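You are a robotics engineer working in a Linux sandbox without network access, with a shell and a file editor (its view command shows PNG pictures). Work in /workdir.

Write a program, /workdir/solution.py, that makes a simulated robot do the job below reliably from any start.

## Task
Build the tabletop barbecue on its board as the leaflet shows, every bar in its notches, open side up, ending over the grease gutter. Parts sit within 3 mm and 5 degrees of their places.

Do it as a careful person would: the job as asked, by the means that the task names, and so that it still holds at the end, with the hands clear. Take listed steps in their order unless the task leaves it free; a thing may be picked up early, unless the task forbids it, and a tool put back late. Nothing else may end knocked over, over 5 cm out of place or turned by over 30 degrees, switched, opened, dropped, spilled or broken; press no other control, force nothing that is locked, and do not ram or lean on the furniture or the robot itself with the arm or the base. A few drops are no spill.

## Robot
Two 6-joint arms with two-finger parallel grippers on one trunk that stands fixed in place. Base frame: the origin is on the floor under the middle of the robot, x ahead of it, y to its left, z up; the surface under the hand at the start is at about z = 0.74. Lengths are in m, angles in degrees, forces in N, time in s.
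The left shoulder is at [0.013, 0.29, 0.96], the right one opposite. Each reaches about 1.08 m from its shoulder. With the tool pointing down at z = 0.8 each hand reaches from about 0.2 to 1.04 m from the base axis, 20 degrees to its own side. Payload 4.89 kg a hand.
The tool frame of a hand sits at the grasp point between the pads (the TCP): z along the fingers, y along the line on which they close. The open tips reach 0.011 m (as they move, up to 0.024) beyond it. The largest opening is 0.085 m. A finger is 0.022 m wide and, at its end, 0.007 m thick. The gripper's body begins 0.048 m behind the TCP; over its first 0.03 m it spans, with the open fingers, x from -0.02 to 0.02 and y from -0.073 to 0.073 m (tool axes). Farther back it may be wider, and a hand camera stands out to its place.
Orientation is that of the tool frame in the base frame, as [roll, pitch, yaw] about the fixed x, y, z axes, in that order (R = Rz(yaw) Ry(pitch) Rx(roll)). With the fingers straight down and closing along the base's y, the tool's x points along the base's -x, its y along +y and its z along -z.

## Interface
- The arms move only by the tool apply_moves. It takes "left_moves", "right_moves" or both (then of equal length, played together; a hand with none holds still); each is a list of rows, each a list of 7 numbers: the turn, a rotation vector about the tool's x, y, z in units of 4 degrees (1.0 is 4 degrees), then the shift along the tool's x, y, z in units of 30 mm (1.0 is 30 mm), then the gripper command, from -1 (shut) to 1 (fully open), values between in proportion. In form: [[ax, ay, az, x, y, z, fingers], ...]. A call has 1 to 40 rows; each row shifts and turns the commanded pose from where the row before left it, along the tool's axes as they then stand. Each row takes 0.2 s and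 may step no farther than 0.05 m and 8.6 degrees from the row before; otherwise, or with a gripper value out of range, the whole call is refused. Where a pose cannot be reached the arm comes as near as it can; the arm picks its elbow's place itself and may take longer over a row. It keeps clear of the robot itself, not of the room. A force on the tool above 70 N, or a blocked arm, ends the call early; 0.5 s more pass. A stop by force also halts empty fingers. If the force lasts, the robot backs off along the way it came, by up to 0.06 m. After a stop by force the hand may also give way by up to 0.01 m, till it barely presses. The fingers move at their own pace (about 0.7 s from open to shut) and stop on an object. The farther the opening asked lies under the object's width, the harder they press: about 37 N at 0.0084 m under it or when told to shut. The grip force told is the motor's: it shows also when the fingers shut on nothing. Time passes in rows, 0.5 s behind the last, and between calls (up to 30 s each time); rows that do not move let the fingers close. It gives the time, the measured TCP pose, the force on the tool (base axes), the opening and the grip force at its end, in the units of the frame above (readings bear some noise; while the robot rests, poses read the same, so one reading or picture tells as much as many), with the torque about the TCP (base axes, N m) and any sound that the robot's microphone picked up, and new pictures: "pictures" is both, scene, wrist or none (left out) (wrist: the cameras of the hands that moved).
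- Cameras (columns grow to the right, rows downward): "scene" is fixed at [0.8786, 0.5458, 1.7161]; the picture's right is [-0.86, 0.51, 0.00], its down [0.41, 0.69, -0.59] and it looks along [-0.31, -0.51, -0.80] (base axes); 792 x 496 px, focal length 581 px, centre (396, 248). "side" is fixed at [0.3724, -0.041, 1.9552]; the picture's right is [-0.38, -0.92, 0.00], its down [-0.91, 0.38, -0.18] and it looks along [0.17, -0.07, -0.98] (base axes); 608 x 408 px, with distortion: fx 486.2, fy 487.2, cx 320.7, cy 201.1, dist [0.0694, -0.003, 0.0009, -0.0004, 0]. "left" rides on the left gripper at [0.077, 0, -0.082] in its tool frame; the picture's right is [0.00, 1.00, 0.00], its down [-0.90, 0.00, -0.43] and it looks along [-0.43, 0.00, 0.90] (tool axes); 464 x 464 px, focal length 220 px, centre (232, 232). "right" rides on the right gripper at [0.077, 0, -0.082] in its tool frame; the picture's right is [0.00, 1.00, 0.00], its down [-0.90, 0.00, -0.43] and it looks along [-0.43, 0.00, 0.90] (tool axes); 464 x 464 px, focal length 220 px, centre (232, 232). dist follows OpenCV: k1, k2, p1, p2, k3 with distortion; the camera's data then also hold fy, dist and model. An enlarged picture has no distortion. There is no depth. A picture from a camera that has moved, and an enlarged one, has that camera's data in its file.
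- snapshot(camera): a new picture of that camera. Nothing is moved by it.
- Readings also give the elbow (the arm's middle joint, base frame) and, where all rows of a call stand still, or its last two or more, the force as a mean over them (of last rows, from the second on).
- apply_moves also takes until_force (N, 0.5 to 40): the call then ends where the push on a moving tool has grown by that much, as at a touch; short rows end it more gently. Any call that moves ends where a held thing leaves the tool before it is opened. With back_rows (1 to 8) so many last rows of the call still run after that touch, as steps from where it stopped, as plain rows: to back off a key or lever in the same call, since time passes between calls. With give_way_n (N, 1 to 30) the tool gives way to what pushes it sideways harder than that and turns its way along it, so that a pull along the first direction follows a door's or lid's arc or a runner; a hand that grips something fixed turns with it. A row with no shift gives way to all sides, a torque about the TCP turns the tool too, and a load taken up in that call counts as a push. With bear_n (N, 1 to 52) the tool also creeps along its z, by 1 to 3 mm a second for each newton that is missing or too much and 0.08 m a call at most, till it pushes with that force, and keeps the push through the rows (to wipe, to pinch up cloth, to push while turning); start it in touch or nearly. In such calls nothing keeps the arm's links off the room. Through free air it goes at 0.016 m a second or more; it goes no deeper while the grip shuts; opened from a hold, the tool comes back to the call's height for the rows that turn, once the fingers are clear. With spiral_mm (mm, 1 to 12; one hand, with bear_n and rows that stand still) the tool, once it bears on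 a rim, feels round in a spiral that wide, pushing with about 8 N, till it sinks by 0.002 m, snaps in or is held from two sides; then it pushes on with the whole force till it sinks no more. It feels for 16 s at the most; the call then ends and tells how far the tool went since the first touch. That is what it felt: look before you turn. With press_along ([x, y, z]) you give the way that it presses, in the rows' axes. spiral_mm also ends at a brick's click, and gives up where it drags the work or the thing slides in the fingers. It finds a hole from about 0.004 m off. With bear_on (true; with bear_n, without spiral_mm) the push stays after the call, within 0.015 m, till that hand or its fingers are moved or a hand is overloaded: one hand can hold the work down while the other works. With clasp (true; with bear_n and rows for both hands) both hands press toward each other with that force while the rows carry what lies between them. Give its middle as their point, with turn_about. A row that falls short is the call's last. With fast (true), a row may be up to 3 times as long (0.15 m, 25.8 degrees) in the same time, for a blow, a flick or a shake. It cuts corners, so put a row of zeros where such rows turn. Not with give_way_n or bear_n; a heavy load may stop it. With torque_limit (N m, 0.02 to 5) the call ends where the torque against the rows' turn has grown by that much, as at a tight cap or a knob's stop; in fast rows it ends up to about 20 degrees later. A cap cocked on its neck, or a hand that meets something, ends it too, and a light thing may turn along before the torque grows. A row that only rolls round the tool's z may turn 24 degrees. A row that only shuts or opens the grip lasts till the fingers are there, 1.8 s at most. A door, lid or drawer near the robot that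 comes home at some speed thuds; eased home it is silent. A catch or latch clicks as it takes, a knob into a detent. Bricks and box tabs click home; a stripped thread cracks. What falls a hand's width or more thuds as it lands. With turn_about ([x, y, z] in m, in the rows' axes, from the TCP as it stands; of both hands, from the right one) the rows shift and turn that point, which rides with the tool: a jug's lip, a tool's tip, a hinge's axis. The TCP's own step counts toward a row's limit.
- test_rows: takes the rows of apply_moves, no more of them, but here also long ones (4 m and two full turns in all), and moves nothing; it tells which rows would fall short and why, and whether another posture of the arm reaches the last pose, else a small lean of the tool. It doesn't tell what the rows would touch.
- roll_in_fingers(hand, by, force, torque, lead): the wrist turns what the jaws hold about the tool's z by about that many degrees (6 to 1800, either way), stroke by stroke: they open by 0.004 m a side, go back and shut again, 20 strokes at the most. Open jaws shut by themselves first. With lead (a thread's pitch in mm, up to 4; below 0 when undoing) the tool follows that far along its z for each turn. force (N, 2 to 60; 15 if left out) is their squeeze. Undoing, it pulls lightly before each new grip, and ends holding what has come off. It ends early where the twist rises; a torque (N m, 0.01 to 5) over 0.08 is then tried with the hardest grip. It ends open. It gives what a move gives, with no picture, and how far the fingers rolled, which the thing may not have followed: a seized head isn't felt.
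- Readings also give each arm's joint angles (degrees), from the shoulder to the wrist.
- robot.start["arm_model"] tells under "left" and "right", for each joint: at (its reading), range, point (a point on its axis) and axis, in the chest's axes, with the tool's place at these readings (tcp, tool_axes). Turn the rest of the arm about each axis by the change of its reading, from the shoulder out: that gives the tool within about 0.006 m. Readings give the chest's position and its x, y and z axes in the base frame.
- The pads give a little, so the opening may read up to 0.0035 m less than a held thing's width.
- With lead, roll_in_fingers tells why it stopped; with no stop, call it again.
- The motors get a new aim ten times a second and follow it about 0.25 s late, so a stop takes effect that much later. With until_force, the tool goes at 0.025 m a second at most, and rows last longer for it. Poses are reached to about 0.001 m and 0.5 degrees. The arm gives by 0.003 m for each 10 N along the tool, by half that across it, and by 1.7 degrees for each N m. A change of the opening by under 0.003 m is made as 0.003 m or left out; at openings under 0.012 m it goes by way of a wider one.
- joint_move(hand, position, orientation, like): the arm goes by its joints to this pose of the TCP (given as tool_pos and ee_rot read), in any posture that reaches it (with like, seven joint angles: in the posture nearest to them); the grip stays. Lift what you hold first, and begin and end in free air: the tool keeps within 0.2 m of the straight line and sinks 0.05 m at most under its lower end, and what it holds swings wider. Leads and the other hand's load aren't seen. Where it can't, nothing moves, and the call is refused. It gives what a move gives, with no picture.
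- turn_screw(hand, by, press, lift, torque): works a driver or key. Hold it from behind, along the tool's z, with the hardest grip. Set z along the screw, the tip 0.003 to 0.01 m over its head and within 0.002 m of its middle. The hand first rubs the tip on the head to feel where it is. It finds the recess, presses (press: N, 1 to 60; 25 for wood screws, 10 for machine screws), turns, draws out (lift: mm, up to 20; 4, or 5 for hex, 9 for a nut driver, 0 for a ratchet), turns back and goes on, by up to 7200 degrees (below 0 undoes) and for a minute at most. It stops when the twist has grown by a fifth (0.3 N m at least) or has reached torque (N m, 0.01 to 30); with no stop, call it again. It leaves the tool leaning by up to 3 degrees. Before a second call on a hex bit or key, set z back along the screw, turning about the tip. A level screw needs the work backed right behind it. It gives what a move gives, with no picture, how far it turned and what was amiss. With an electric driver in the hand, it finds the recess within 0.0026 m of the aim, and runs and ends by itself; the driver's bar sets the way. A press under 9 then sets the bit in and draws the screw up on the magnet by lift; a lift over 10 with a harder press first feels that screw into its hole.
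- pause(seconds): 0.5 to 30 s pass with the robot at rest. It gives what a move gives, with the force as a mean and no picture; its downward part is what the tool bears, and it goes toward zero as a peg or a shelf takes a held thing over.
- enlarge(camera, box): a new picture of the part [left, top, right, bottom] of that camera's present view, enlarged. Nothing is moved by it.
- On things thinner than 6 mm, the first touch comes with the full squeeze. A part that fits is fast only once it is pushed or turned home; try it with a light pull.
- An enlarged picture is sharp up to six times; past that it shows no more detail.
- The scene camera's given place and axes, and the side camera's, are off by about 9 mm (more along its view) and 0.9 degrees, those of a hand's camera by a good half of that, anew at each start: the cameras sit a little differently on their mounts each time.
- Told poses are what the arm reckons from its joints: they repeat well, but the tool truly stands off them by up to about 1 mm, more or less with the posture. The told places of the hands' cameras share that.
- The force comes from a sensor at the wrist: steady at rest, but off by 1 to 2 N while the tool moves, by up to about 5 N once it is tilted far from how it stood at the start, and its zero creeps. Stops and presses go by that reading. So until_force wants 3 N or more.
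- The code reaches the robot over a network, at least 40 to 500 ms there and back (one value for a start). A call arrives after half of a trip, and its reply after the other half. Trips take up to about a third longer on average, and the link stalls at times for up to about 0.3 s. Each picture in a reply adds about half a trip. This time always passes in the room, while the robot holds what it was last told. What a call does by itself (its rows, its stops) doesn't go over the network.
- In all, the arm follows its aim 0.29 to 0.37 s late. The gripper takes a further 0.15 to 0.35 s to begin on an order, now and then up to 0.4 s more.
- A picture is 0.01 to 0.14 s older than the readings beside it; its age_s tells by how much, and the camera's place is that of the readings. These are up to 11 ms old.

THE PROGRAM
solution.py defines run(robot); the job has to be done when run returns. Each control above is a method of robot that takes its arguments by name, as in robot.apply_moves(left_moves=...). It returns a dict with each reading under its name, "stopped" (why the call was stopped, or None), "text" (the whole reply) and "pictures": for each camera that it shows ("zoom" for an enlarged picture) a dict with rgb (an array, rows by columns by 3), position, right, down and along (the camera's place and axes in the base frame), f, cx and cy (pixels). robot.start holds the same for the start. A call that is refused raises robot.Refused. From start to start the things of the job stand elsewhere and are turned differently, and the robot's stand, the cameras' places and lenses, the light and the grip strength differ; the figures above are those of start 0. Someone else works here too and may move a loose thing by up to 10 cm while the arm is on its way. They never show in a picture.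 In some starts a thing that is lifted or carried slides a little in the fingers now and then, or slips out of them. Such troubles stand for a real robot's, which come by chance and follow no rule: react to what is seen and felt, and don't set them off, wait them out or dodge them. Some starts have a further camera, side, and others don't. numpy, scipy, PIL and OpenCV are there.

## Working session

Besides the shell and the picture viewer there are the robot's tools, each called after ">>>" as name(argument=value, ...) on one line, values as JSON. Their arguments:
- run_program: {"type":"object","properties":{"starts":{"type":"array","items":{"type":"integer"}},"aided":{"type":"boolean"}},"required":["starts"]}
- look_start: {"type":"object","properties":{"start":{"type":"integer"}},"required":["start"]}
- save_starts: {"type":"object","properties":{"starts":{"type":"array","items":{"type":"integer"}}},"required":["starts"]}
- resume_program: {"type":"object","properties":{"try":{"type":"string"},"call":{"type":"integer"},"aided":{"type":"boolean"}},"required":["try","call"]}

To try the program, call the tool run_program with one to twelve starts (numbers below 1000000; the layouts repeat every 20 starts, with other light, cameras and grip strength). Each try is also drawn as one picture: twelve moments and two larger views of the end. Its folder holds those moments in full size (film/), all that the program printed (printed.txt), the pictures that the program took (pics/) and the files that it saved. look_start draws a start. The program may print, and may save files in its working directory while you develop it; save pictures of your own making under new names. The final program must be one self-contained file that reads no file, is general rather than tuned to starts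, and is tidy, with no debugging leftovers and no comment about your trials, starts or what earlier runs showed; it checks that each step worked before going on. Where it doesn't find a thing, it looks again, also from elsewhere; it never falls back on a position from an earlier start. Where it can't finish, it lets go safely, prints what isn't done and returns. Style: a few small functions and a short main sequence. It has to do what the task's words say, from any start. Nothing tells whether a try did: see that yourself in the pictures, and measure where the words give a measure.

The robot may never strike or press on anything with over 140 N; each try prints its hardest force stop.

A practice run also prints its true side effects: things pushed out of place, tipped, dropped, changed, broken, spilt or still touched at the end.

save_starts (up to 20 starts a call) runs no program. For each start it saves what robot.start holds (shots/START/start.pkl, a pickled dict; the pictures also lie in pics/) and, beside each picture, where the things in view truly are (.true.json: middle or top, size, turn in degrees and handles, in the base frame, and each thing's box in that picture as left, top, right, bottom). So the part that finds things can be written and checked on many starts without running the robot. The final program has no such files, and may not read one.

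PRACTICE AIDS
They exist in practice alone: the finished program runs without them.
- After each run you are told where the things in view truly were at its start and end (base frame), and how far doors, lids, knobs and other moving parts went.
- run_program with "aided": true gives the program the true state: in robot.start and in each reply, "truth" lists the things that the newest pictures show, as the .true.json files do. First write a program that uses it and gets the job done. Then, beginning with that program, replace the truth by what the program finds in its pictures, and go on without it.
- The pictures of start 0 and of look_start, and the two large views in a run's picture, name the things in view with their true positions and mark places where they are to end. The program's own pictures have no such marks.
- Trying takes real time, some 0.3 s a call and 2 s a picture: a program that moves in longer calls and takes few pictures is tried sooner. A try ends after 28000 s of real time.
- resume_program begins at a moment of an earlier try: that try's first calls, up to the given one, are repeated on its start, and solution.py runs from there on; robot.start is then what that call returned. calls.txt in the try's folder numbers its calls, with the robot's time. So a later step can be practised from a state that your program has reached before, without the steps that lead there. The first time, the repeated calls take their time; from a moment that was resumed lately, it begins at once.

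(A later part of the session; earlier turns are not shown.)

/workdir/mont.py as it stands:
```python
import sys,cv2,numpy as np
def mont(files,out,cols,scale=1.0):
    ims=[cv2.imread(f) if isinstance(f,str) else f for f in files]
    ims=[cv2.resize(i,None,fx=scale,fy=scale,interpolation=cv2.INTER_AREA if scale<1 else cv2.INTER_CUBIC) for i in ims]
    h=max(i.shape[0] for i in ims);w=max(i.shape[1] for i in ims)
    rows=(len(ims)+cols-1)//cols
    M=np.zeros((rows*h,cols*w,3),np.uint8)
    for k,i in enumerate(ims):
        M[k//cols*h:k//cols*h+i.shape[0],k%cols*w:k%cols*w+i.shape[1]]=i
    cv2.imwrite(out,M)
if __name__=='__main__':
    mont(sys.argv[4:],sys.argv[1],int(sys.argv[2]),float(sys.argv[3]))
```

View /workdir/v/a.png

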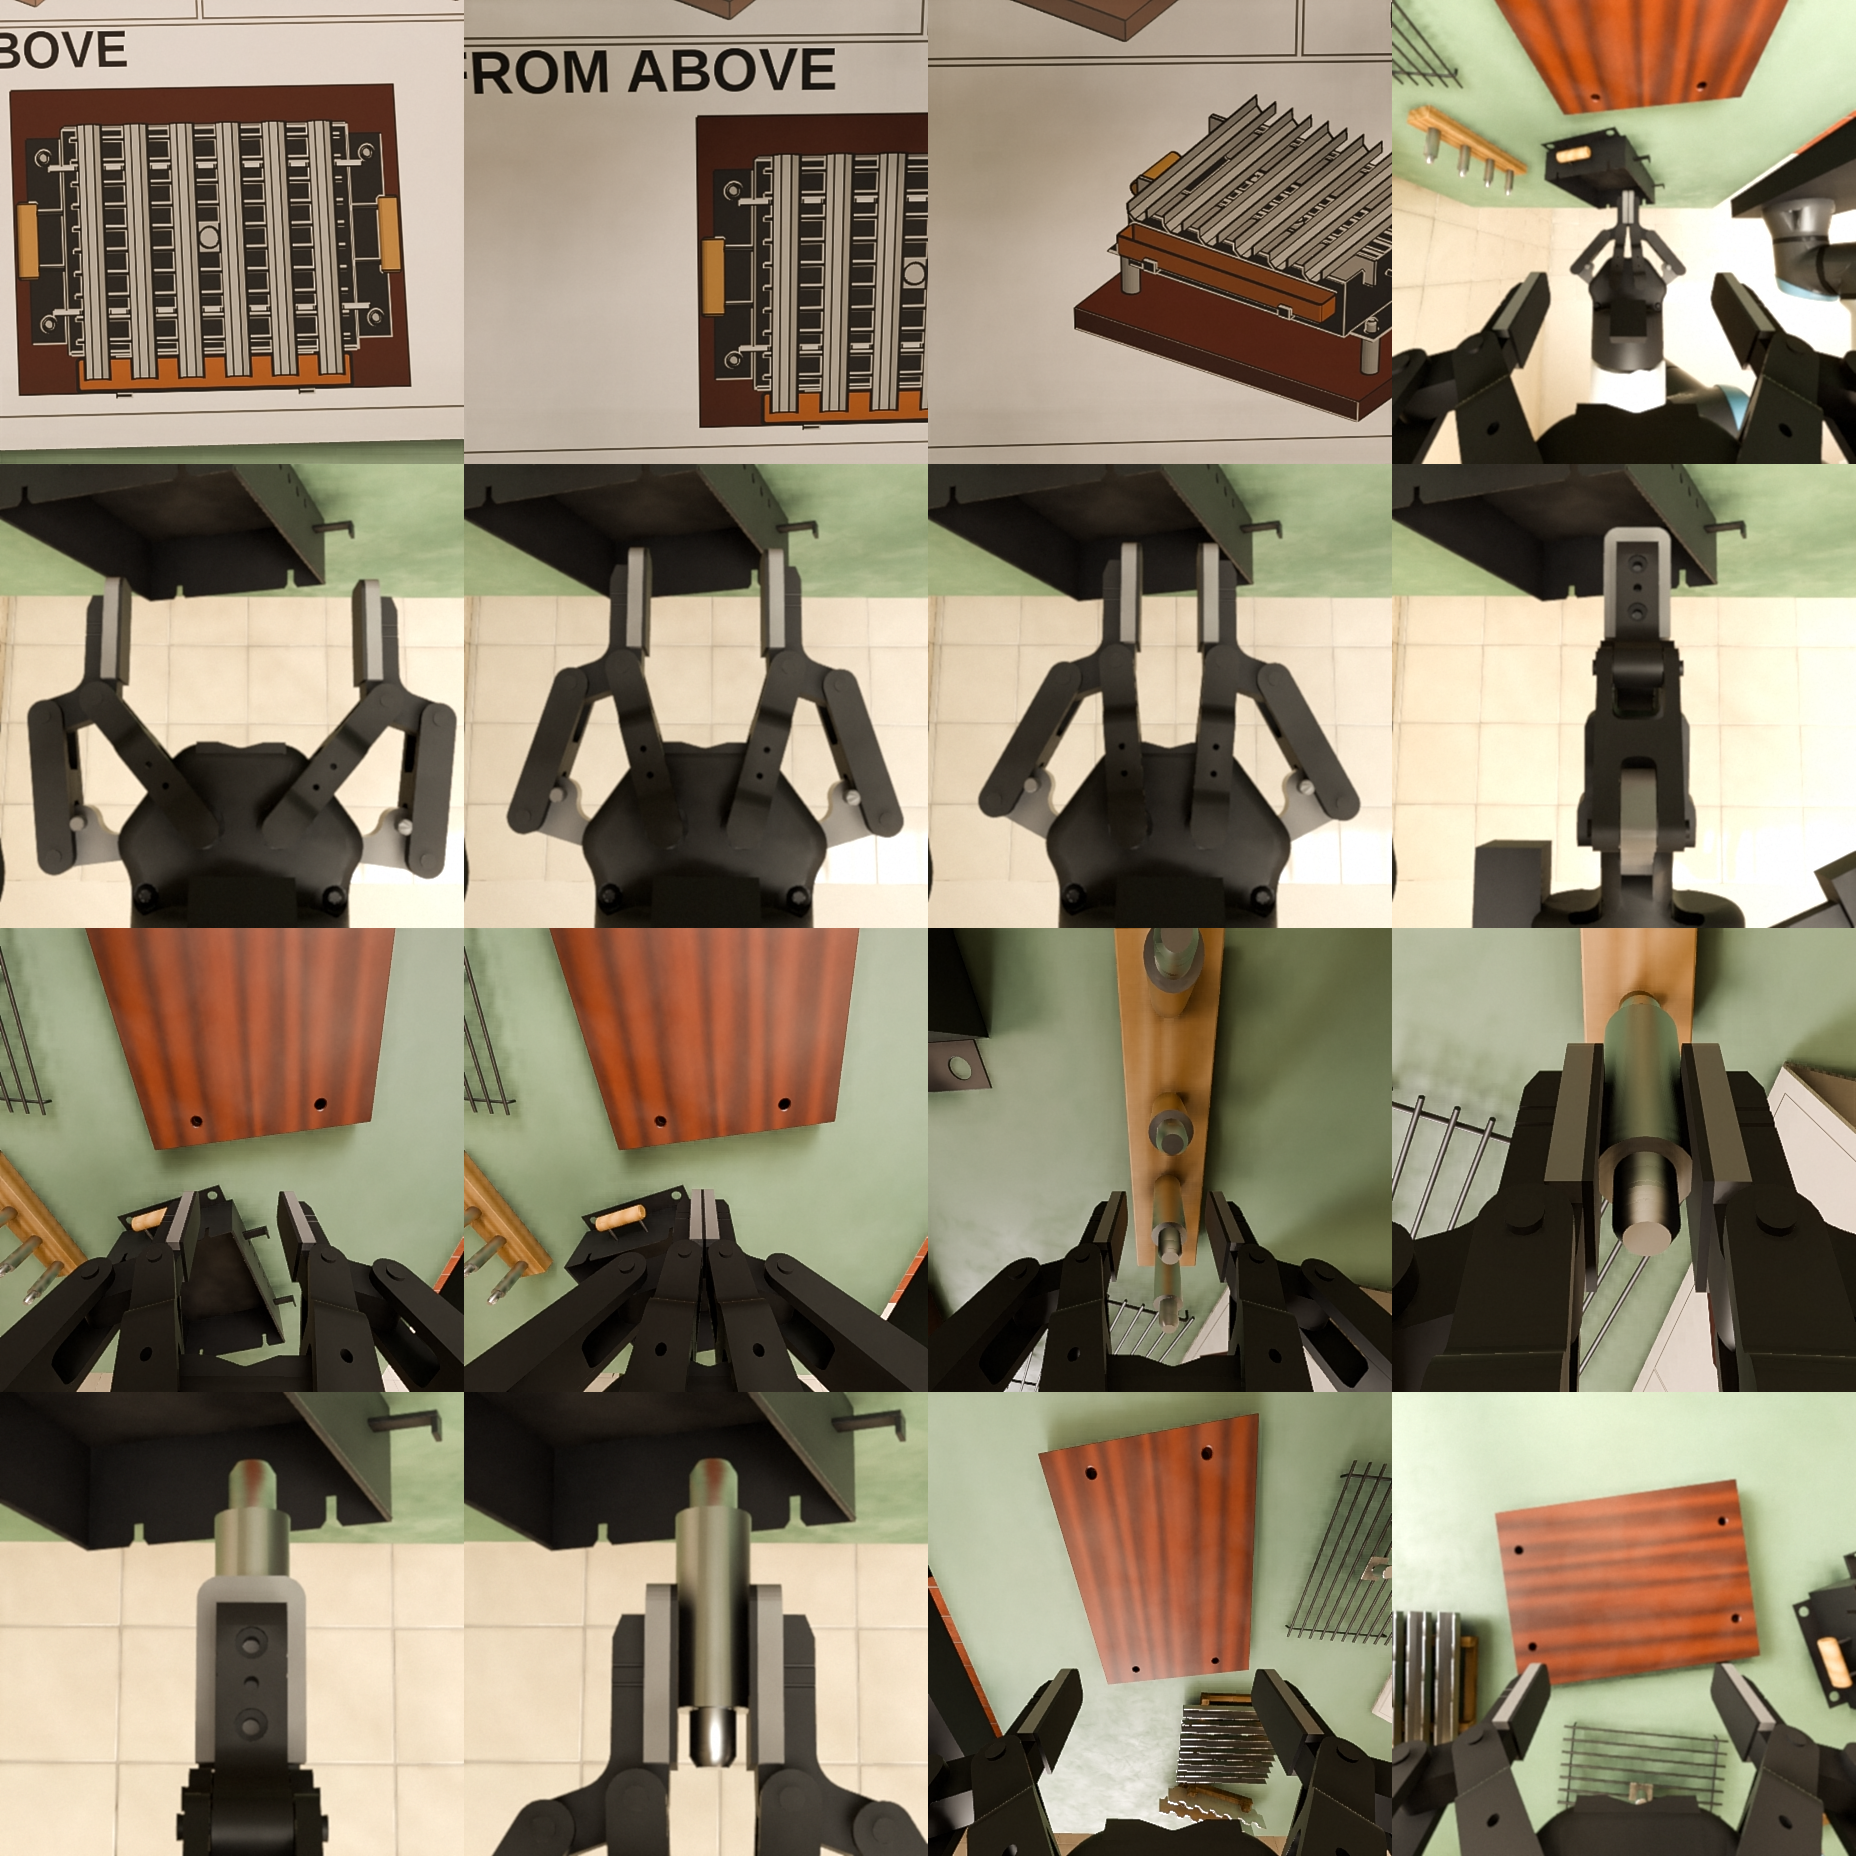

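```bash
cd /workdir; mkdir -p src; cat > src/a_geom.py <<'E'
import cv2
import numpy as np
from scipy.spatial.transform import Rotation

MM = 0.001
UP = np.array([0.0, 0.0, 1.0])


# ---------------------------------------------------------------- poses (4 x 4 matrices)

def shift(x=0.0, y=0.0, z=0.0):
    pose = np.eye(4)
    pose[:3, 3] = x, y, z
    return pose


def turn(axis, degrees):
    pose = np.eye(4)
    pose[:3, :3] = Rotation.from_euler(axis, degrees, degrees=True).as_matrix()
    return pose


def twist(step):
    """Pose from a shift (m) followed by a rotation vector (rad)."""
    pose = shift(*step[:3])
    pose[:3, :3] = Rotation.from_rotvec(step[3:]).as_matrix()
    return pose


inv = np.linalg.inv
norm = np.linalg.norm


def unit(v):
    return v / (norm(v, axis=-1, keepdims=True) + 1e-12)


def apply(pose, points):
    return np.asarray(points) @ pose[:3, :3].T + pose[:3, 3]


def heading(pose):
    return np.degrees(np.arctan2(pose[1, 0], pose[0, 0]))


def lean(pose):
    return np.degrees(np.arccos(np.clip(pose[2, 2], -1, 1)))


def apart(a, b):
    """Distance (m) and angle (degrees) between two poses."""
    cosine = (np.trace(a[:3, :3].T @ b[:3, :3]) - 1) / 2
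    return norm(a[:3, 3] - b[:3, 3]), np.degrees(np.arccos(np.clip(cosine, -1, 1)))


# ---------------------------------------------------------------- solids (drawn in mm)

def loft(rings):
    """Faces of the solid that joins a row of rings, wound so that they face outward."""
    rings = np.asarray(rings, float) * MM
    faces = [rings[0][::-1], rings[-1]]
    for a, b in zip(rings, rings[1:]):
        faces += [np.array([a[i - 1], a[i], b[i], b[i - 1]]) for i in range(len(a))]
    volume = sum(face[0] @ np.cross(face, np.roll(face, -1, 0)).sum(0) for face in faces)
    return faces if volume > 0 else [face[::-1] for face in faces]


def prism(outline, axis, start, end):
    return loft([np.insert(np.array(outline, float), axis, at, 1) for at in (start, end)])


def block(x0, x1, y0, y1, z0, z1):
    return prism([(x0, y0), (x1, y0), (x1, y1), (x0, y1)], 2, z0, z1)


def turned(steps, axis=2, centre=(0, 0), sides=20):
    """A round solid from (radius, place along the axis) pairs."""
    angles = np.arange(sides) * 2 * np.pi / sides
    circle = np.c_[np.cos(angles), np.sin(angles)]
    return loft([np.insert(circle * radius + centre, axis, at, 1) for radius, at in steps])


def tray(half_x, half_y, height, wall):
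    corners = np.array([(-1, -1), (1, -1), (1, 1), (-1, 1)])
    return loft([np.insert(corners * np.array([half_x - inset, half_y - inset], float), 2, z, 1)
                 for inset, z in ((0, 0), (0, height), (wall, height), (wall, wall))])


class Shape:
    """Points along the edges of a solid, and its triangles for hiding what lies behind it."""

    def __init__(self, faces, spacing=4 * MM):
        normals = [unit(np.cross(face, np.roll(face, -1, 0)).sum(0)) for face in faces]
        edges = {}
        for face, normal in zip(faces, normals):
            corners = [tuple(corner) for corner in face.round(7)]
            for ends in zip(corners, corners[1:] + corners[:1]):
                edges.setdefault(tuple(sorted(ends)), []).append(normal)
        rows, lengths = [], []
        for ends, sides in edges.items():
            a, b = np.array(ends)
            count = int(norm(b - a) / spacing) + 1
            rows += [(a + (b - a) * (i + 0.5) / count, unit(b - a), *sides[:2]) for i in range(count)]
            lengths += [norm(b - a) / count] * count
        self.points, self.tangents, self.side_a, self.side_b = np.array(rows).transpose(1, 0, 2)
        self.lengths = np.array(lengths)
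        self.sharp = (self.side_a * self.side_b).sum(1) < 0.85
        fans = [(f[0], f[i], f[i + 1], n) for f, n in zip(faces, normals) for i in range(1, len(f) - 1)]
        self.triangles, self.normals = np.array(fans)[:, :3], np.array(fans)[:, 3]
        self.corners = np.unique(np.vstack(faces), axis=0)

    def hides(self, eye, points):
        """Which points lie behind the solid as seen from eye (both in the solid's frame)."""
        cones = self.triangles - eye
        volumes = np.linalg.det(cones)
        front = ((cones[:, 0] * self.normals).sum(1) < 0) & (abs(volumes) > 1e-13)
        weights = ((points - eye) @ inv(cones[front]).transpose(2, 1, 0)).astype(np.float32)
        behind = (weights.min(0) > 0) & (weights.sum(0) > 1.002)
        return behind @ -np.sign(volumes[front]) > 0.5

    def outline(self, eye):
        """Indices of the edge points that show from eye."""
        rays = eye - self.points
        a, b = (rays * self.side_a).sum(1) > 0, (rays * self.side_b).sum(1) > 0
        shown = np.flatnonzero((a != b) | (a & self.sharp))
        return shown[~self.hides(eye, self.points[shown])]
E
cat > meas.py <<'E'
exec(open('src/a_geom.py').read())
import pickle,glob
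from scipy.optimize import least_squares
from mont import mont
CORR={'left':np.zeros(6),'right':np.zeros(6)}
try: CORR=pickle.load(open('corr0.pkl','rb'))
except Exception: pass
class V:
    def __init__(s,f,hand):
        p=pickle.load(open(f,'rb')); s.p=p; s.hand=hand; s.rgb=p['rgb']
        s.told=np.eye(4); s.told[:3,:3]=Rotation.from_matrix(np.c_[p['right'],p['down'],p['along']]).as_matrix(); s.told[:3,3]=p['position']
        s.f=p['f']; s.c=np.array([p['cx'],p['cy']])-0.5
        s.im=cv2.GaussianBlur(np.log(s.rgb.astype(np.float32)+25),(0,0),0.7)
        s.tool=np.eye(4); s.tool[:3,3],s.tool[:3,:3]=p['tcp']
    @property
    def T(s): return s.told@twist(CORR[s.hand])
    def proj(s,P):
        q=apply(inv(s.T),P); return q[...,:2]/q[...,2:]*s.f+s.c
    def back(s,uv,pose,axis,val):
        T=inv(pose)@s.T; d=T[:3,:3]@np.r_[(np.array(uv)-s.c)/s.f,1]; t=(val*MM-T[axis,3])/d[axis]
        return np.round((T[:3,3]+t*d)*1000,1)
def match(v,shape,pose,r):
    idx=shape.outline(apply(inv(pose),v.T[:3,3]))
    P=apply(pose,shape.points[idx]); uv=v.proj(P); t=unit(v.proj(P+1e-4*shape.tangents[idx]@pose[:3,:3].T)-uv); n=t[:,::-1]*[1,-1]
    ok=(uv>2).all(1)&(uv<np.array(v.rgb.shape[1::-1])-3).all(1); idx,uv,t,n=idx[ok],uv[ok],t[ok],n[ok]
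    o=np.arange(-r-1,r+1.01,0.5); pr=0
    for a in (-1.5,0,1.5):
        g=(uv[:,None]+n[:,None]*o[None,:,None]+a*t[:,None]).astype(np.float32); pr=pr+cv2.remap(v.im,g,None,cv2.INTER_CUBIC,borderMode=cv2.BORDER_REPLICATE)/3
    G=norm(pr[:,2:]-pr[:,:-2],axis=2); a,b,c=G[:,:-2],G[:,1:-1],G[:,2:]; o=o[2:-2]
    sc=((b>a)&(b>=c))*b/(b+0.08)*np.exp(-(o/r*1.3)**2); k=sc.argmax(1); i=np.arange(len(k))
    a,b,c=a[i,k],b[i,k],c[i,k]; d=o[k]+0.25*(a-c)/np.minimum(a-2*b+c,-1e-6); ok=(sc[i,k]>0.1)&(b>0.04)
    return idx[ok],(uv+n*d[:,None])[ok],n[ok],(b/(b+0.1))[ok]
def overlay(v,items,k=2):
    im=cv2.resize(v.rgb[...,::-1],None,fx=k,fy=k,interpolation=cv2.INTER_CUBIC)
    for shape,pose in items:
        idx=shape.outline(apply(inv(pose),v.T[:3,3]))
        for u in (v.proj(apply(pose,shape.points[idx]))+0.5)*k-0.5:
            if abs(u).max()<5000: cv2.circle(im,tuple(int(x) for x in np.round(u*16)),16,(255,255,0),-1,cv2.LINE_AA,4)
    return im
def fit(views,build,par,free,pose,dof=(0,1,5),cal=False,rs=(8,5,3,2,2),spacing=0.004):
    par=dict(par)
    for r in rs:
        sh=Shape(build(**par),spacing); D=[]
        for k in free:
            for e in (0.01,-0.01):
                s2=Shape(build(**{**par,k:par[k]+e}),spacing)
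                if s2.points.shape==sh.points.shape and abs(s2.points-sh.points).max()<2e-4: D.append((s2.points-sh.points)/e); break
            else: print('nodiff',k); D.append(sh.points*0)
        D=np.array(D).reshape(len(free),len(sh.points),3)
        M=[match(v,sh,pose,r) for v in views]; c0=dict(CORR); nf=len(free); nd=len(dof)
        def un(x):
            s=np.zeros(6); s[list(dof)]=x[nf:nf+nd]*MM*np.array([1,1,1,10,10,10])[list(dof)]
            if cal:
                CORR['left']=c0['left']+x[-12:-6]*MM; CORR['right']=c0['right']+x[-6:]*MM
            return sh.points+np.tensordot(x[:nf],D,1),pose@twist(s)
        def res(x):
            pts,T=un(x)
            return np.concatenate([((v.proj(apply(T,pts[i]))-u)*n).sum(1)*w for v,(i,u,n,w) in zip(views,M)]+[x*0.02])
        o=least_squares(res,np.zeros(nf+nd+12*cal),loss='cauchy',f_scale=r/6)
        _,pose=un(o.x)
        for k,d in zip(free,o.x): par[k]+=d
    print('med res',np.median(abs(o.fun)).round(3),len(o.fun),{k:round(float(par[k]),2) for k in free},pose[:3,3].round(4),round(heading(pose),2),round(lean(pose),2))
    return par,pose,Shape(build(**par),spacing)
R3='runs/003_start0/';R4='runs/004_start0/'
E
cat > m1.py <<'E'
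from meas import *
def board(a,b,hx,hy,hx2,hy2,r):
    f=block(-a,a,-b,b,-24,0)
    for x in (-hx2,hx):
        for y in (-hy2,hy): f+=turned([(r,-0.1),(r,0)],centre=(x,y))
    return f
p=dict(a=150,b=110,hx=126,hy=60,hx2=126,hy2=60,r=5.5)
CORR['left']=np.zeros(6);CORR['right']=np.zeros(6)
vs=[V(R4+f'cal_{h}{i}.pkl',h) for h in ('left','right') for i in range(8)]
T=shift(0.499,-0.048,0.764)@turn('z',-82)
p,T,sh=fit(vs,board,p,[],T,cal=True,rs=(12,8))
p,T,sh=fit(vs,board,p,['hx','hy','hx2','hy2','r'],T,cal=True,rs=(5,3,2,2))
print({h:(np.round(c[:3]*1000,2),np.degrees(c[3:]).round(2)) for h,c in CORR.items()})
vz=[V(R4+f'calz_{h}{i}.pkl',h) for h in ('left','right') for i in range(8)]
p,T,sh=fit(vz,board,p,list(p),T,dof=(0,1,2,5),cal=True,rs=(3,2,2))
print({h:(np.round(c[:3]*1000,2),np.degrees(c[3:]).round(2)) for h,c in CORR.items()})
p,T,sh=fit(vs,board,p,list(p),T,dof=(0,1,2,5),cal=True,rs=(3,2,2))
print({h:(np.round(c[:3]*1000,2),np.degrees(c[3:]).round(2)) for h,c in CORR.items()})
T[2,3]=0.764
p,T,sh=fit(vs+vz,board,p,list(p),T,cal=True,rs=(3,2,2))
print({h:(np.round(c[:3]*1000,2),np.degrees(c[3:]).round(2)) for h,c in CORR.items()})
pickle.dump(CORR,open('corr0.pkl','wb'))
for v in vs:
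    fit([v],board,p,[],T,dof=range(6),rs=(3,2))
for v in vs[::3]: print((inv(v.tool)@v.told)[:3].round(4).ravel())
E
python3 m1.py
```

```text
med res 0.367 6167 {} [ 0.4979 -0.048   0.764 ] -81.9 0.0
med res 0.216 5991 {'hx': 126.82, 'hy': 60.04, 'hx2': 125.7, 'hy2': 60.23, 'r': 4.96} [ 0.4982 -0.0474  0.764 ] -81.94 0.0
{'left': (array([-2.48,  0.68,  5.94]), array([ 0.18, -0.49, -0.05])), 'right': (array([-3.32,  2.37,  0.04]), array([-0.04, -0.05, -0.11]))}
med res 0.15 4633 {'a': 149.72, 'b': 109.71, 'hx': 126.47, 'hy': 59.74, 'hx2': 125.32, 'hy2': 60.0, 'r': 5.24} [ 0.4984 -0.0473  0.763 ] -81.95 0.0
{'left': (array([-2.37,  1.01,  7.67]), array([ 0.3 , -0.52, -0.04])), 'right': (array([-2.11,  2.57,  1.86]), array([ 0.05, -0.18, -0.14]))}
med res 0.176 5951 {'a': 149.63, 'b': 109.56, 'hx': 126.56, 'hy': 59.82, 'hx2': 125.26, 'hy2': 60.05, 'r': 4.91} [ 0.4983 -0.0474  0.7627] -81.95 0.0
{'left': (array([-2.49,  0.39,  7.93]), array([ 0.22, -0.5 , -0.05])), 'right': (array([-3.01,  1.81,  1.94]), array([-0.05, -0.1 , -0.1 ]))}
med res 0.168 10494 {'a': 149.58, 'b': 109.58, 'hx': 126.39, 'hy': 59.79, 'hx2': 125.26, 'hy2': 59.96, 'r': 5.13} [ 0.4983 -0.0473  0.764 ] -81.96 0.0
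{'left': (array([-2.46,  0.96,  6.91]), array([ 0.24, -0.5 , -0.03])), 'right': (array([-2.39,  2.77,  1.09]), array([ 0.04, -0.14, -0.13]))}
med res 0.091 393 {} [ 0.4983 -0.0471  0.7641] -81.94 0.06
med res 0.069 393 {} [ 0.4983 -0.0473  0.7639] -81.97 0.03
med res 0.075 393 {} [ 0.4982 -0.0472  0.7639] -81.96 0.02
med res 0.056 378 {} [ 0.4983 -0.0474  0.764 ] -81.98 0.15
med res 0.069 370 {} [ 0.4983 -0.0473  0.764 ] -81.96 0.03
med res 0.088 383 {} [ 0.4987 -0.0472  0.7639] -81.97 0.11
med res 0.057 386 {} [ 0.4983 -0.047   0.7643] -81.97 0.03
med res 0.059 372 {} [ 0.4984 -0.0472  0.764 ] -81.91 0.1
med res 0.093 393 {} [ 0.4988 -0.0495  0.7643] -81.96 0.29
med res 0.1 392 {} [ 0.4982 -0.0471  0.7635] -82.01 0.33
med res 0.147 393 {} [ 0.4961 -0.0478  0.7634] -81.93 0.2
med res 0.102 381 {} [ 0.4985 -0.0472  0.7639] -82.0 0.54
med res 0.14 376 {} [ 0.4985 -0.047   0.7639] -81.93 0.52
med res 0.111 383 {} [ 0.4992 -0.047   0.7638] -81.9 0.24
med res 0.138 383 {} [ 0.4964 -0.0471  0.7634] -82.01 0.4
med res 0.146 385 {} [ 0.4985 -0.0496  0.7634] -81.92 0.46
[-2.000e-04 -9.028e-01 -4.301e-01  7.770e-02  1.000e+00  0.000e+00
 -5.000e-04 -1.000e-04  5.000e-04 -4.301e-01  9.028e-01 -8.120e-02]
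[-1.200e-03 -9.031e-01 -4.295e-01  7.710e-02  1.000e+00 -1.300e-03
 -0.000e+00  6.000e-04 -5.000e-04 -4.295e-01  9.031e-01 -8.120e-02]
[-3.000e-04 -9.025e-01 -4.308e-01  7.640e-02  1.000e+00 -8.000e-04
  1.100e-03 -1.000e-04 -1.300e-03 -4.308e-01  9.025e-01 -8.160e-02]
[-1.500e-03 -9.035e-01 -4.286e-01  7.770e-02  1.000e+00 -1.200e-03
 -1.100e-03 -3.000e-04  5.000e-04 -4.286e-01  9.035e-01 -8.130e-02]
[-6.000e-04 -9.032e-01 -4.292e-01  7.770e-02  1.000e+00 -5.000e-04
 -4.000e-04 -3.000e-04  2.000e-04 -4.292e-01  9.032e-01 -8.160e-02]
[-3.000e-04 -9.025e-01 -4.308e-01  7.650e-02  1.000e+00  4.000e-04
 -1.500e-03 -1.000e-03  1.600e-03 -4.308e-01  9.025e-01 -8.190e-02]
```

```bash
cd /workdir; cat > m2.py <<'E'
exec(open('m1.py').read().split("T=shift")[0])
MT=shift(0.077,0,-0.082)@turn('y',-25.42)@turn('z',90)
for v in vs:
    t=v.told@inv(MT); print(v.hand,((t[:3,3]-v.tool[:3,3])*1000).round(2),np.degrees(Rotation.from_matrix(t[:3,:3]@v.tool[:3,:3].T).as_rotvec()).round(2))
for h in ('left','right'):
  for name in ('cal','calz'):
    T=shift(0.499,-0.048,0.764)@turn('z',-82); p=dict(a=150,b=110,hx=126,hy=60,hx2=126,hy2=60,r=5.2)
    vv=[V(R4+f'{name}_{h}{i}.pkl',h) for i in range(8)]
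    p,T,sh=fit(vv,board,p,[],T,cal=True,rs=(12,8,8,5,5))
    p,T,sh=fit(vv,board,p,list(p),T,cal=True,rs=(5,3,2,2)); c=CORR[h]
    print(np.round(c[:3]*1000,2),np.degrees(c[3:]).round(2))
mont([overlay(V(R4+f'calz_{h}{i}.pkl',h),[(sh,T)]) for h,i in (('left',5),('right',0))],'v/a.png',2)
E
python3 m2.py
```

```text
left [-0.13  0.62 -0.73] [-0.05  0.03 -0.01]
left [ 0.35  0.47 -0.43] [-0.03 -0.03 -0.01]
left [-0.23  1.1  -0.59] [ 0.06  0.02 -0.07]
left [-0.07  0.58 -0.75] [ 0.03 -0.01 -0.07]
left [ 0.47  0.63 -0.45] [ 0.01  0.01 -0.03]
left [ 0.33  0.7  -0.96] [-0.02  0.   -0.01]
left [-0.03  0.56 -0.54] [ 0.09  0.06 -0.05]
left [ 0.21  0.54 -0.8 ] [ 0.04  0.1  -0.02]
right [-0.91 -0.77 -0.44] [-0.05  0.09 -0.04]
right [-0.76 -0.44 -0.75] [-0.03  0.04 -0.09]
right [-0.81 -0.34 -0.54] [0.04 0.08 0.  ]
right [-0.57 -0.63 -0.57] [ 0.03 -0.02 -0.05]
right [-0.72 -0.4  -0.44] [-0.01  0.01 -0.03]
right [-0.85 -0.8  -0.35] [ 0.02 -0.01 -0.06]
right [-1.11 -0.64 -0.68] [0.06 0.04 0.04]
right [-1.2  -0.62 -0.26] [-0.1   0.09  0.02]
med res 0.178 3075 {} [ 0.4983 -0.0475  0.764 ] -81.96 0.0
med res 0.096 3042 {'a': 149.54, 'b': 109.55, 'hx': 126.45, 'hy': 59.77, 'hx2': 125.15, 'hy2': 59.95, 'r': 5.09} [ 0.4983 -0.0472  0.764 ] -81.96 0.0
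[-2.59  0.87  6.96] [ 0.23 -0.48 -0.02]
med res 0.163 2610 {} [ 0.4983 -0.0474  0.764 ] -81.95 0.0
med res 0.109 2580 {'a': 149.59, 'b': 109.62, 'hx': 126.35, 'hy': 59.74, 'hx2': 125.28, 'hy2': 59.91, 'r': 5.36} [ 0.4983 -0.0472  0.764 ] -81.95 0.0
[-2.27  1.12  6.93] [ 0.27 -0.53 -0.04]
med res 0.302 3097 {} [ 0.4973 -0.0489  0.764 ] -81.93 0.0
med res 0.179 3065 {'a': 149.2, 'b': 109.09, 'hx': 126.45, 'hy': 59.89, 'hx2': 125.14, 'hy2': 59.82, 'r': 4.21} [ 0.4972 -0.0488  0.764 ] -81.97 0.0
[-3.29  1.98  1.43] [ 0.12 -0.22 -0.14]
med res 0.288 2728 {} [ 0.4973 -0.049   0.764 ] -81.94 0.0
med res 0.21 2698 {'a': 149.37, 'b': 109.32, 'hx': 126.37, 'hy': 59.85, 'hx2': 125.29, 'hy2': 59.84, 'r': 4.89} [ 0.4973 -0.0488  0.764 ] -81.97 0.0
[-2.88  2.07  1.44] [ 0.13 -0.28 -0.16]
```

View /workdir/v/a.png

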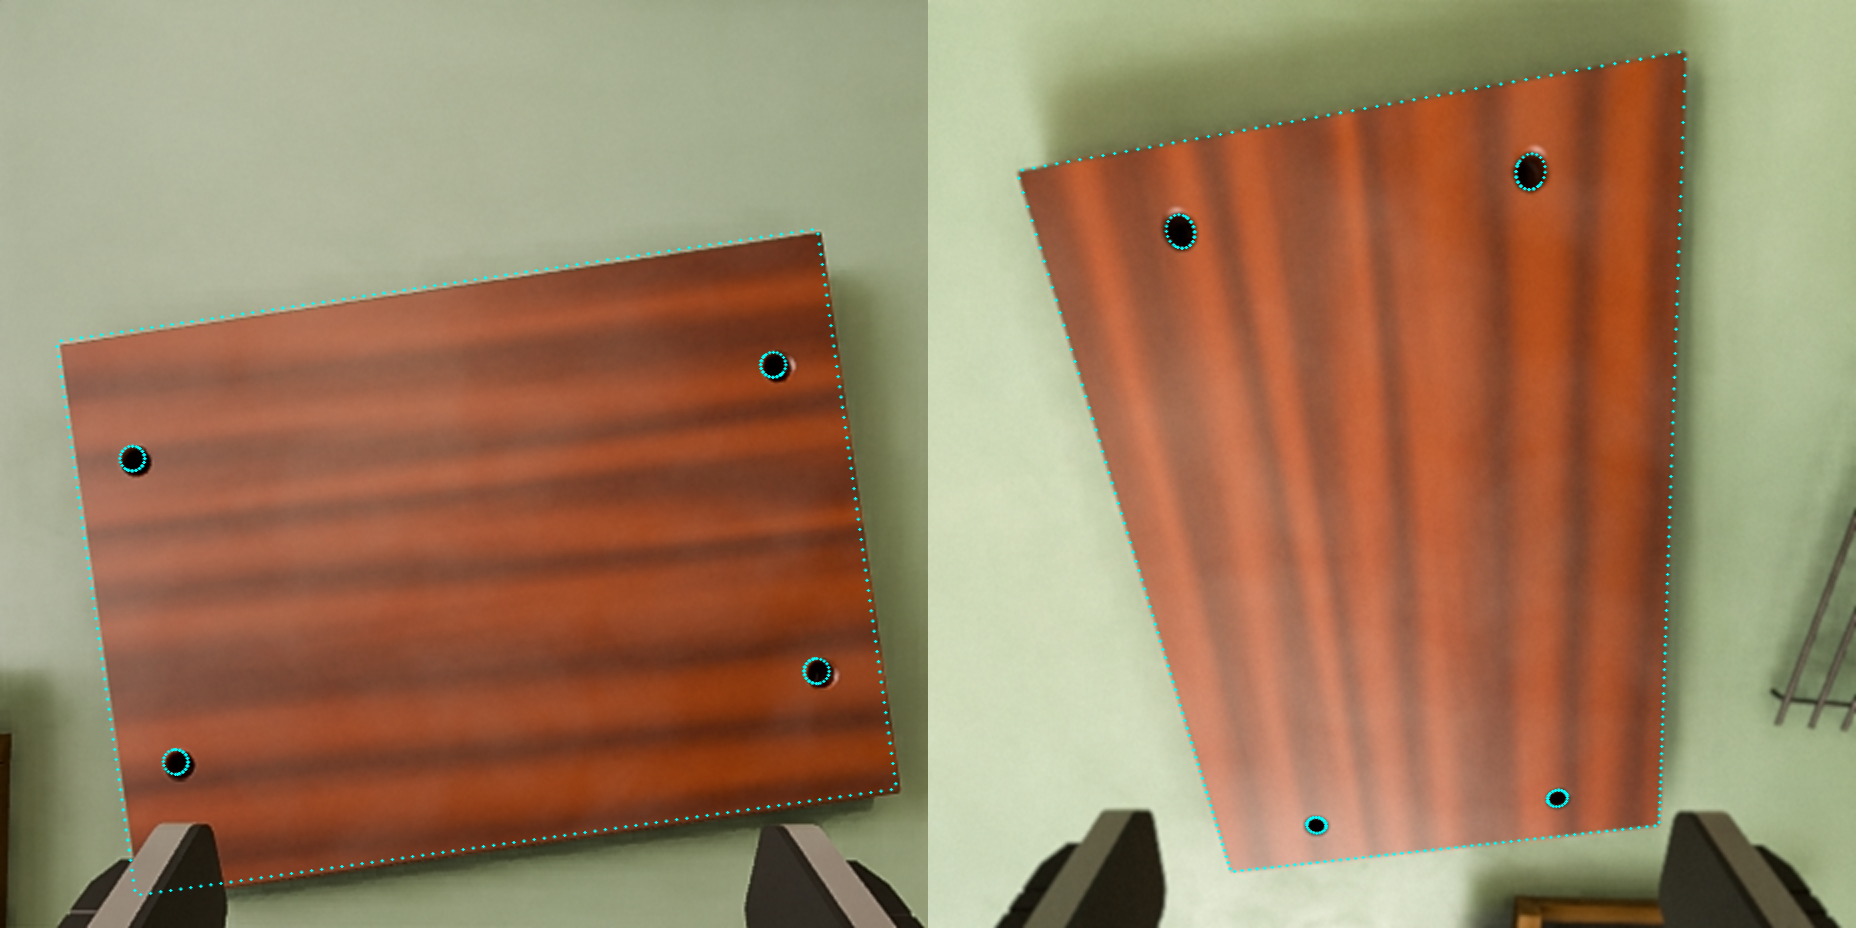

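```bash
cd /workdir; python3 - <<'E'
s=open('meas.py').read()
s=s.replace("s.tool[:3,3],s.tool[:3,:3]=p['tcp']","s.tool[:3,3],s.tool[:3,:3]=p['tcp']\n        t=s.tool@MT; d=np.r_[(inv(t)@s.told)[:3,3],Rotation.from_matrix((inv(t)@s.told)[:3,:3]).as_rotvec()]; s.told=t@twist(d*MIX[0])")
s=s.replace("class V:","MT=shift(0.077,0,-0.082)@turn('y',-25.42)@turn('z',90); MIX=[1.0]\nclass V:")
s=s.replace("np.log(s.rgb.astype(np.float32)+25)","s.rgb.astype(np.float32)")
s=s.replace("G=norm(pr[:,2:]-pr[:,:-2],axis=2)","G=norm(pr[:,2:]-pr[:,:-2],axis=2)/(pr.mean((1,2))[:,None]+25)")
open('meas.py','w').write(s)
E
cat > m2.py <<'E'
exec(open('m1.py').read().split("T=shift")[0])
for mix in (0,0.5,1):
 MIX[0]=mix
 for h in ('left','right'):
    T=shift(0.499,-0.048,0.764)@turn('z',-82); p=dict(a=150,b=110,hx=126,hy=60,hx2=126,hy2=60,r=5.2)
    vv=[V(R4+f'calz_{h}{i}.pkl',h) for i in range(8)]
    if mix==0: p,T,sh=fit(vv,board,p,[],T,cal=True,rs=(16,12,8,8,5,5))
    p,T,sh=fit(vv,board,p,list(p),T,cal=True,rs=(5,3,2,2)); c=CORR[h]
    print(mix,np.round(c[:3]*1000,2),np.degrees(c[3:]).round(2))
pickle.dump(CORR,open('corr0.pkl','wb'))
F=shift(0.529,0.32,0.74)@turn('z',-70)@shift(0,0.016,0)
def bp(n,h,T,ax,val,*pts):
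    v=V(R3+n+'.pkl',h); print(n,[tuple(v.back(q,T,ax,val).tolist()) for q in pts])
bp('box0','left',F,2,58,(55,153),(427,154),(90,365),(391,365))
bp('box2','left',F,2,2,(61,177),(356,175),(91,198),(328,196),(79,198),(102,198))
bp('box5a','left',F,0,-113,(189,121),(166,371),(302,301),(325,301),(301,357),(286,373),(337,373),(175,270),(175,279),(89,270),(85,311),(110,322))
bp('box5b','left',F,0,-113,(414,121),(451,372),(289,318),(312,318),(291,355),(315,355),(277,373),(331,373))
bp('box1','left',F,2,20,(113,164),(134,164),(351,164),(374,164))
N=shift(0.621,-0.547,0.752)@turn('z',-25)
bp('rail2','right',N,1,2,(20,246),(88,246),(119,215),(167,215),(205,247),(269,247),(299,217),(347,217),(388,249),(376,99),(402,118),(405,133))
bp('rail3','right',N,1,2,(8,242),(32,127),(97,127),(99,113),(120,93),(113,243),(154,212),(201,212),(235,245),(301,245),(336,214),(384,214))
G=shift(0.761,-0.03,0.74)@turn('z',-95)
bp('grate0','right',G,2,12,(10,84),(16,119),(21,153),(52,348),(428,350),(213,212),(269,212),(214,253))
bp('grate0','right',G,2,9,(50,137),(436,137))
bp('grate2','right',G,1,0,(211,335),(288,335),(211,293),(232,255),(264,255))
A=shift(0.6225,-0.361,0.752)@turn('z',-92)
bp('bars2','right',A,1,-92,(108,258),(108,211),(146,183),(191,183),(225,211),(227,258),(315,258),(434,258),(114,258))
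E
python3 m2.py
```

```text
med res 0.182 2609 {} [ 0.4985 -0.0481  0.764 ] -82.05 0.0
med res 0.134 2579 {'a': 149.56, 'b': 109.57, 'hx': 126.29, 'hy': 59.63, 'hx2': 125.24, 'hy2': 59.99, 'r': 5.51} [ 0.4986 -0.048   0.764 ] -82.06 0.0
0 [-2.03  1.05  7.79] [ 0.23 -0.61  0.08]
med res 0.206 2728 {} [ 0.4986 -0.0485  0.764 ] -81.9 0.0
med res 0.155 2696 {'a': 149.49, 'b': 109.56, 'hx': 126.41, 'hy': 59.81, 'hx2': 125.35, 'hy2': 59.98, 'r': 5.21} [ 0.4986 -0.0483  0.764 ] -81.93 0.0
0 [-2.79  2.26  1.95] [ 0.12 -0.32 -0.18]
med res 0.109 2582 {'a': 149.57, 'b': 109.59, 'hx': 126.33, 'hy': 59.69, 'hx2': 125.26, 'hy2': 59.96, 'r': 5.53} [ 0.4984 -0.0476  0.764 ] -82.01 0.0
0.5 [-2.11  1.1   7.4 ] [ 0.25 -0.57  0.02]
med res 0.161 2695 {'a': 149.46, 'b': 109.51, 'hx': 126.41, 'hy': 59.81, 'hx2': 125.35, 'hy2': 59.95, 'r': 5.23} [ 0.4979 -0.0486  0.764 ] -81.95 0.0
0.5 [-2.79  2.14  1.72] [ 0.13 -0.31 -0.17]
med res 0.107 2579 {'a': 149.59, 'b': 109.61, 'hx': 126.35, 'hy': 59.73, 'hx2': 125.27, 'hy2': 59.94, 'r': 5.54} [ 0.4983 -0.0473  0.764 ] -81.96 0.0
1 [-2.23  1.16  7.01] [ 0.28 -0.54 -0.04]
med res 0.174 2695 {'a': 149.44, 'b': 109.47, 'hx': 126.42, 'hy': 59.81, 'hx2': 125.35, 'hy2': 59.93, 'r': 5.24} [ 0.4973 -0.0488  0.764 ] -81.98 0.0
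1 [-2.83  2.02  1.49] [ 0.14 -0.3  -0.15]
box0 [(109.9, -81.3, 58.0), (-112.2, -80.7, 58.0), (110.7, 81.5, 58.0), (-115.0, 80.6, 58.0)]
box2 [(136.7, 72.8, 2.0), (136.7, -73.4, 2.0), (125.4, 59.3, 2.0), (125.6, -60.3, 2.0), (125.4, 65.4, 2.0), (125.4, 53.8, 2.0)]
box5a [(-113.0, -82.0, 0.2), (-113.0, -82.0, 57.5), (-113.0, -54.4, 42.3), (-113.0, -49.5, 42.3), (-113.0, -54.0, 54.5), (-113.0, -57.0, 57.9), (-113.0, -46.4, 57.9), (-113.0, -82.0, 35.4), (-113.0, -81.9, 37.5), (-113.0, -100.5, 35.4), (-113.0, -100.3, 44.6), (-113.0, -94.8, 47.0)]
box5b [(-113.0, 82.1, 0.2), (-113.0, 82.3, 57.5), (-113.0, 49.9, 46.0), (-113.0, 54.7, 45.9), (-113.0, 49.5, 53.9), (-113.0, 54.5, 53.9), (-113.0, 46.3, 57.8), (-113.0, 57.5, 57.8)]
box1 [(78.4, -76.9, 20.0), (65.4, -76.9, 20.0), (-69.0, -76.8, 20.0), (-83.2, -76.8, 20.0)]
rail2 [(28.4, 2.0, 34.7), (41.6, 2.0, 34.6), (48.2, 2.0, 27.9), (57.6, 2.0, 27.9), (64.4, 2.0, 34.7), (76.9, 2.0, 34.6), (83.6, 2.0, 28.1), (93.1, 2.0, 28.1), (100.1, 2.0, 34.9), (102.9, 2.0, 1.3), (107.5, 2.0, 5.7), (107.5, 2.0, 9.2)]
rail3 [(-122.5, 2.0, 34.2), (-122.4, 2.0, 8.7), (-109.2, 2.0, 8.6), (-109.3, 2.0, 5.3), (-105.8, 2.0, 0.6), (-102.0, 2.0, 34.3), (-95.0, 2.0, 27.5), (-85.7, 2.0, 27.5), (-78.2, 2.0, 34.5), (-65.3, 2.0, 34.5), (-59.1, 2.0, 27.7), (-49.7, 2.0, 27.7)]
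grate0 [(107.3, -74.3, 12.0), (107.1, -58.1, 12.0), (107.3, -41.4, 12.0), (107.4, 73.4, 12.0), (-104.9, 73.4, 12.0), (15.1, -10.8, 12.0), (-13.1, -10.9, 12.0), (14.9, 12.4, 12.0)]
grate0 [(93.2, -48.5, 9.0), (-92.0, -49.0, 9.0)]
grate2 [(9.2, 0.0, 34.2), (-6.8, 0.0, 34.3), (9.3, 0.0, 24.8), (4.8, 0.0, 16.0), (-2.0, 0.0, 16.0)]
bars2 [(28.7, -92.0, 15.0), (29.2, -92.0, 5.1), (22.9, -92.0, -0.9), (14.9, -92.0, -1.0), (8.9, -92.0, 5.1), (8.4, -92.0, 14.9), (-6.6, -92.0, 14.9), (-26.8, -92.0, 14.8), (27.6, -92.0, 15.0)]
```

```bash
cd /workdir; cat > m3.py <<'E'
from meas import *
def box(a,b,H,w,fx,fy,hx,hy,r,kx,kw,kz,ky,kt,kl,gx,gz,gr,gl,sy,sf,sb,sw):
    f=tray(a,b,H,w)
    for s in (-1,1):
        f+=block(s*a,s*fx,-fy,fy,0.01,2)
        for y in (-hy,hy): f+=turned([(r,1.9),(r,2)],centre=(s*hx,y))
        f+=prism([(-b,kz-3),(-ky,kz-3),(-ky,kt),(-ky+kl,kt),(-ky+kl,kz),(-b,kz)],0,s*kx-kw,s*kx+kw)
        f+=turned([(gr,-gl),(gr,gl)],1,(s*gx,gz))
        for y,z in ((-sy,sf),(sy,sb)):
            f+=prism([(y-sw,z),(y+sw,z),(y+sw,54),(y+sw+3,H),(y-sw-3,H),(y-sw,54)],0,s*(a-0.1),s*(a+0.01))
    return f
p=dict(a=112,b=82,H=58,w=2,fx=137,fy=73,hx=126,hy=60,r=6,kx=70,kw=6,kz=24,ky=114,kt=34,kl=3,gx=140,gz=34,gr=8,gl=28,sy=52,sf=42,sb=46,sw=2.5)
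names='box0 box1 box1h box2 box3 box3a box3b box4 box5 box5a box5b'.split()
vs=[V(R3+n+'.pkl','left') for n in names]
F=shift(0.529,0.32,0.74)@turn('z',-70)@shift(0,0.016,0)
p,F,sh=fit(vs,box,p,['kz','kt','gz','gl','kx'],F,rs=(16,12,8))
p,F,sh=fit(vs,box,p,list(p),F,rs=(6,4,3,2))
ims=[overlay(vs[i],[(sh,F)],1.3) for i in (1,4,9)]
def grate(a,p,z,r,cx,cl,cz,px,py,pz,kr,k0,k1):
    f=[]
    for i in range(10): f+=turned([(r,-a),(r,a)],0,((i-4.5)*p,z),12)
    for s in (-1,1): f+=turned([(r,-cl),(r,cl)],1,(s*cx,cz),12)
    return f+block(-px,px,-py,py,pz-1.5,pz)+turned([(kr,k0),(kr,k1)])
q=dict(a=105,p=16.3,z=12,r=1.5,cx=92,cl=72,cz=9,px=14,py=11,pz=14,kr=8,k0=22,k1=38)
vs=[V(R3+f'grate{i}.pkl','right') for i in range(3)]; G=shift(0.761,-0.03,0.74)@turn('z',-95)
q,G,sh=fit(vs,grate,q,[k for k in q if k!='r'],G,rs=(8,6,4,3,2)); ims+=[overlay(vs[i],[(sh,G)],1.3) for i in (0,2)]
def rail(a,H,t,p,nb,nt,d,la,lz):
    o=[(-a,H),(-a,lz),(-la,lz),(-la,4),(-la+4,0),(la-4,0),(la,4),(la,lz),(a,lz),(a,H)]
    for i in range(6): x=(2.5-i)*p; o+=[(x+nt,H),(x+nb,H-d),(x-nb,H-d),(x-nt,H)]
    return prism(o,1,-t,t)
q=dict(a=122,H=34,t=2,p=35.6,nb=4.7,nt=11.7,d=7,la=108.3,lz=8)
vs=[V(R3+f'rail{i}.pkl','right') for i in range(5)]; N=shift(0.621,-0.547,0.752)@turn('z',-25)
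q,N,sh=fit(vs,rail,q,list(q),N,rs=(6,4,3,2)); ims+=[overlay(vs[i],[(sh,N)],1.3) for i in (3,)]
def bar(L,w,H,c,b,t):
    return prism([(-w,H),(-w,c),(-b,0),(b,0),(w,c),(w,H),(w-t,H),(w-t,c+.41*t),(b-.41*t,t),(-b+.41*t,t),(-w+t,c+.41*t),(-w+t,H)],0,-L,L)
def bars(p,**k): return [f+[0,(i-2.5)*p*MM,0] for i in range(6) for f in bar(**k)]
q=dict(p=36,L=92,w=10,H=16,c=6,b=4,t=1.2); A=shift(0.6225,-0.361,0.752)@turn('z',-2)
vs=[V(R3+f'bars{i}.pkl','right') for i in range(3)]
q,A,sh=fit(vs,bars,q,[],A,rs=(6,4));q,A,sh=fit(vs,bars,q,list(q),A,rs=(4,3,2)); ims+=[overlay(vs[i],[(sh,A)],1.3) for i in (2,)]
def bp(v,T,ax,val,*pts): print([tuple(v.back(q,T,ax,val).tolist()) for q in pts])
bp(vs[0],A,2,6,(41,121),(41,143),(438,121),(41,315),(41,337),(438,337))
bp(vs[0],A,2,-4,(47,200),(432,200))
vs=[V(R3+f'gut{i}.pkl','right') for i in range(2)]; U=shift(0.827,-0.418,0.74)@turn('z',126)
q,U,sh=fit(vs,lambda **k:tray(**k),dict(half_x=106,half_y=12.5,height=20,wall=1.2),['half_x','half_y','height','wall'],U); ims+=[overlay(vs[1],[(sh,U)],1.3)]
def legs(a,b,h,r,r2,r3,s,c):
    f=block(-a,a,-b,b,0,h)
    for i in range(4): f+=turned([(r,20),(r,s),(r2,s),(r2,74-c),(r3,74)],centre=((i-1.5)*48,0))
    return f
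q=dict(a=96,b=22,h=20,r=8,r2=5,r3=3,s=62,c=3);vs=[V(R3+f'legs{i}.pkl','left') for i in range(3)]; L=shift(0.769,0.221,0.74)@turn('z',-73)
q,L,sh=fit(vs,legs,q,['a','b'],L,rs=(16,10,6));q,L,sh=fit(vs,legs,q,list(q),L,rs=(4,3,2)); ims+=[overlay(vs[0],[(sh,L)],1.3)]
v=V(R3+'rail0.pkl','right'); N2=N@shift(0,-0.022,-0.012)
bp(v,N2,2,12,(165,60),(317,60)); bp(v,N2,2,26,(163,86),(163,115),(318,86),(173,316),(173,339),(303,339))
mont(ims,'v/a.png',3)
im=cv2.imread(R4+'plan0.png')[::-1,::-1]
H=cv2.getPerspectiveTransform(np.float32([(10,91),(393,84),(411,386),(19,395)]),np.float32([(40,40),(1240,40),(1240,920),(40,920)]))
cv2.imwrite('v/b.png',cv2.warpPerspective(im,H,(1280,960),flags=cv2.INTER_CUBIC))
E
python3 m3.py
```

```text
nodiff kx
nodiff kx
med res 0.67 5978 {'kz': 26.2, 'kt': 33.64, 'gz': 36.01, 'gl': 27.69, 'kx': 69.94} [0.5436 0.3264 0.74  ] -69.93 0.0
nodiff b
nodiff kx
med res 0.334 5562 {'a': 111.95, 'b': 82.16, 'H': 57.89, 'w': 1.17, 'fx': 138.28, 'fy': 73.6, 'hx': 126.8, 'hy': 59.73, 'r': 6.04, 'kx': 69.9, 'kw': 5.71, 'kz': 26.14, 'ky': 113.42, 'kt': 34.0, 'kl': 2.67, 'gx': 139.96, 'gz': 35.99, 'gr': 8.04, 'gl': 27.85, 'sy': 51.95, 'sf': 42.47, 'sb': 46.14, 'sw': 2.39} [0.5436 0.3264 0.74  ] -69.91 0.0
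med res 0.17 2520 {'a': 105.7, 'p': 16.37, 'z': 11.98, 'cx': 93.3, 'cl': 71.89, 'cz': 10.5, 'px': 14.21, 'py': 11.37, 'pz': 15.34, 'kr': 7.75, 'k0': 23.07, 'k1': 37.12} [ 0.7603 -0.0314  0.74  ] -95.08 0.0
med res 0.274 1021 {'a': 121.96, 'H': 34.05, 't': 2.22, 'p': 36.06, 'nb': 4.84, 'nt': 11.41, 'd': 6.93, 'la': 108.69, 'lz': 8.53} [ 0.62   -0.5476  0.752 ] -25.42 0.0
med res 0.269 5123 {} [ 0.6212 -0.3613  0.752 ] -1.57 0.0
nodiff p
nodiff b
nodiff p
nodiff b
nodiff p
nodiff b
med res 0.219 4962 {'p': 36.0, 'L': 91.98, 'w': 10.15, 'H': 15.6, 'c': 5.86, 'b': 4.0, 't': 1.31} [ 0.6212 -0.3613  0.752 ] -1.55 0.0
[(-60.1, -111.0, 6.0), (-47.7, -111.1, 6.0), (-59.5, 110.9, 6.0), (48.9, -111.4, 6.0), (61.3, -111.5, 6.0), (61.1, 111.2, 6.0)]
[(-16.3, -111.3, -4.0), (-16.0, 111.3, -4.0)]
med res 0.331 795 {'half_x': 104.95, 'half_y': 11.99, 'height': 20.72, 'wall': 0.01} [ 0.8264 -0.4183  0.74  ] 126.25 0.0
med res 0.269 1300 {'a': 94.37, 'b': 21.46} [0.7692 0.222  0.74  ] -73.11 0.0
med res 0.19 1185 {'a': 94.42, 'b': 21.32, 'h': 19.91, 'r': 8.0, 'r2': 4.99, 'r3': 3.43, 's': 61.97, 'c': 2.48} [0.7693 0.2221 0.74  ] -73.16 0.0
[(-88.0, -39.2, 12.0), (-88.5, 39.7, 12.0)]
[(-77.2, -39.0, 26.0), (-62.6, -39.7, 26.0), (-77.7, 39.0, 26.0), (61.0, -39.7, 26.0), (78.3, -40.4, 26.0), (77.5, 41.2, 26.0)]
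```

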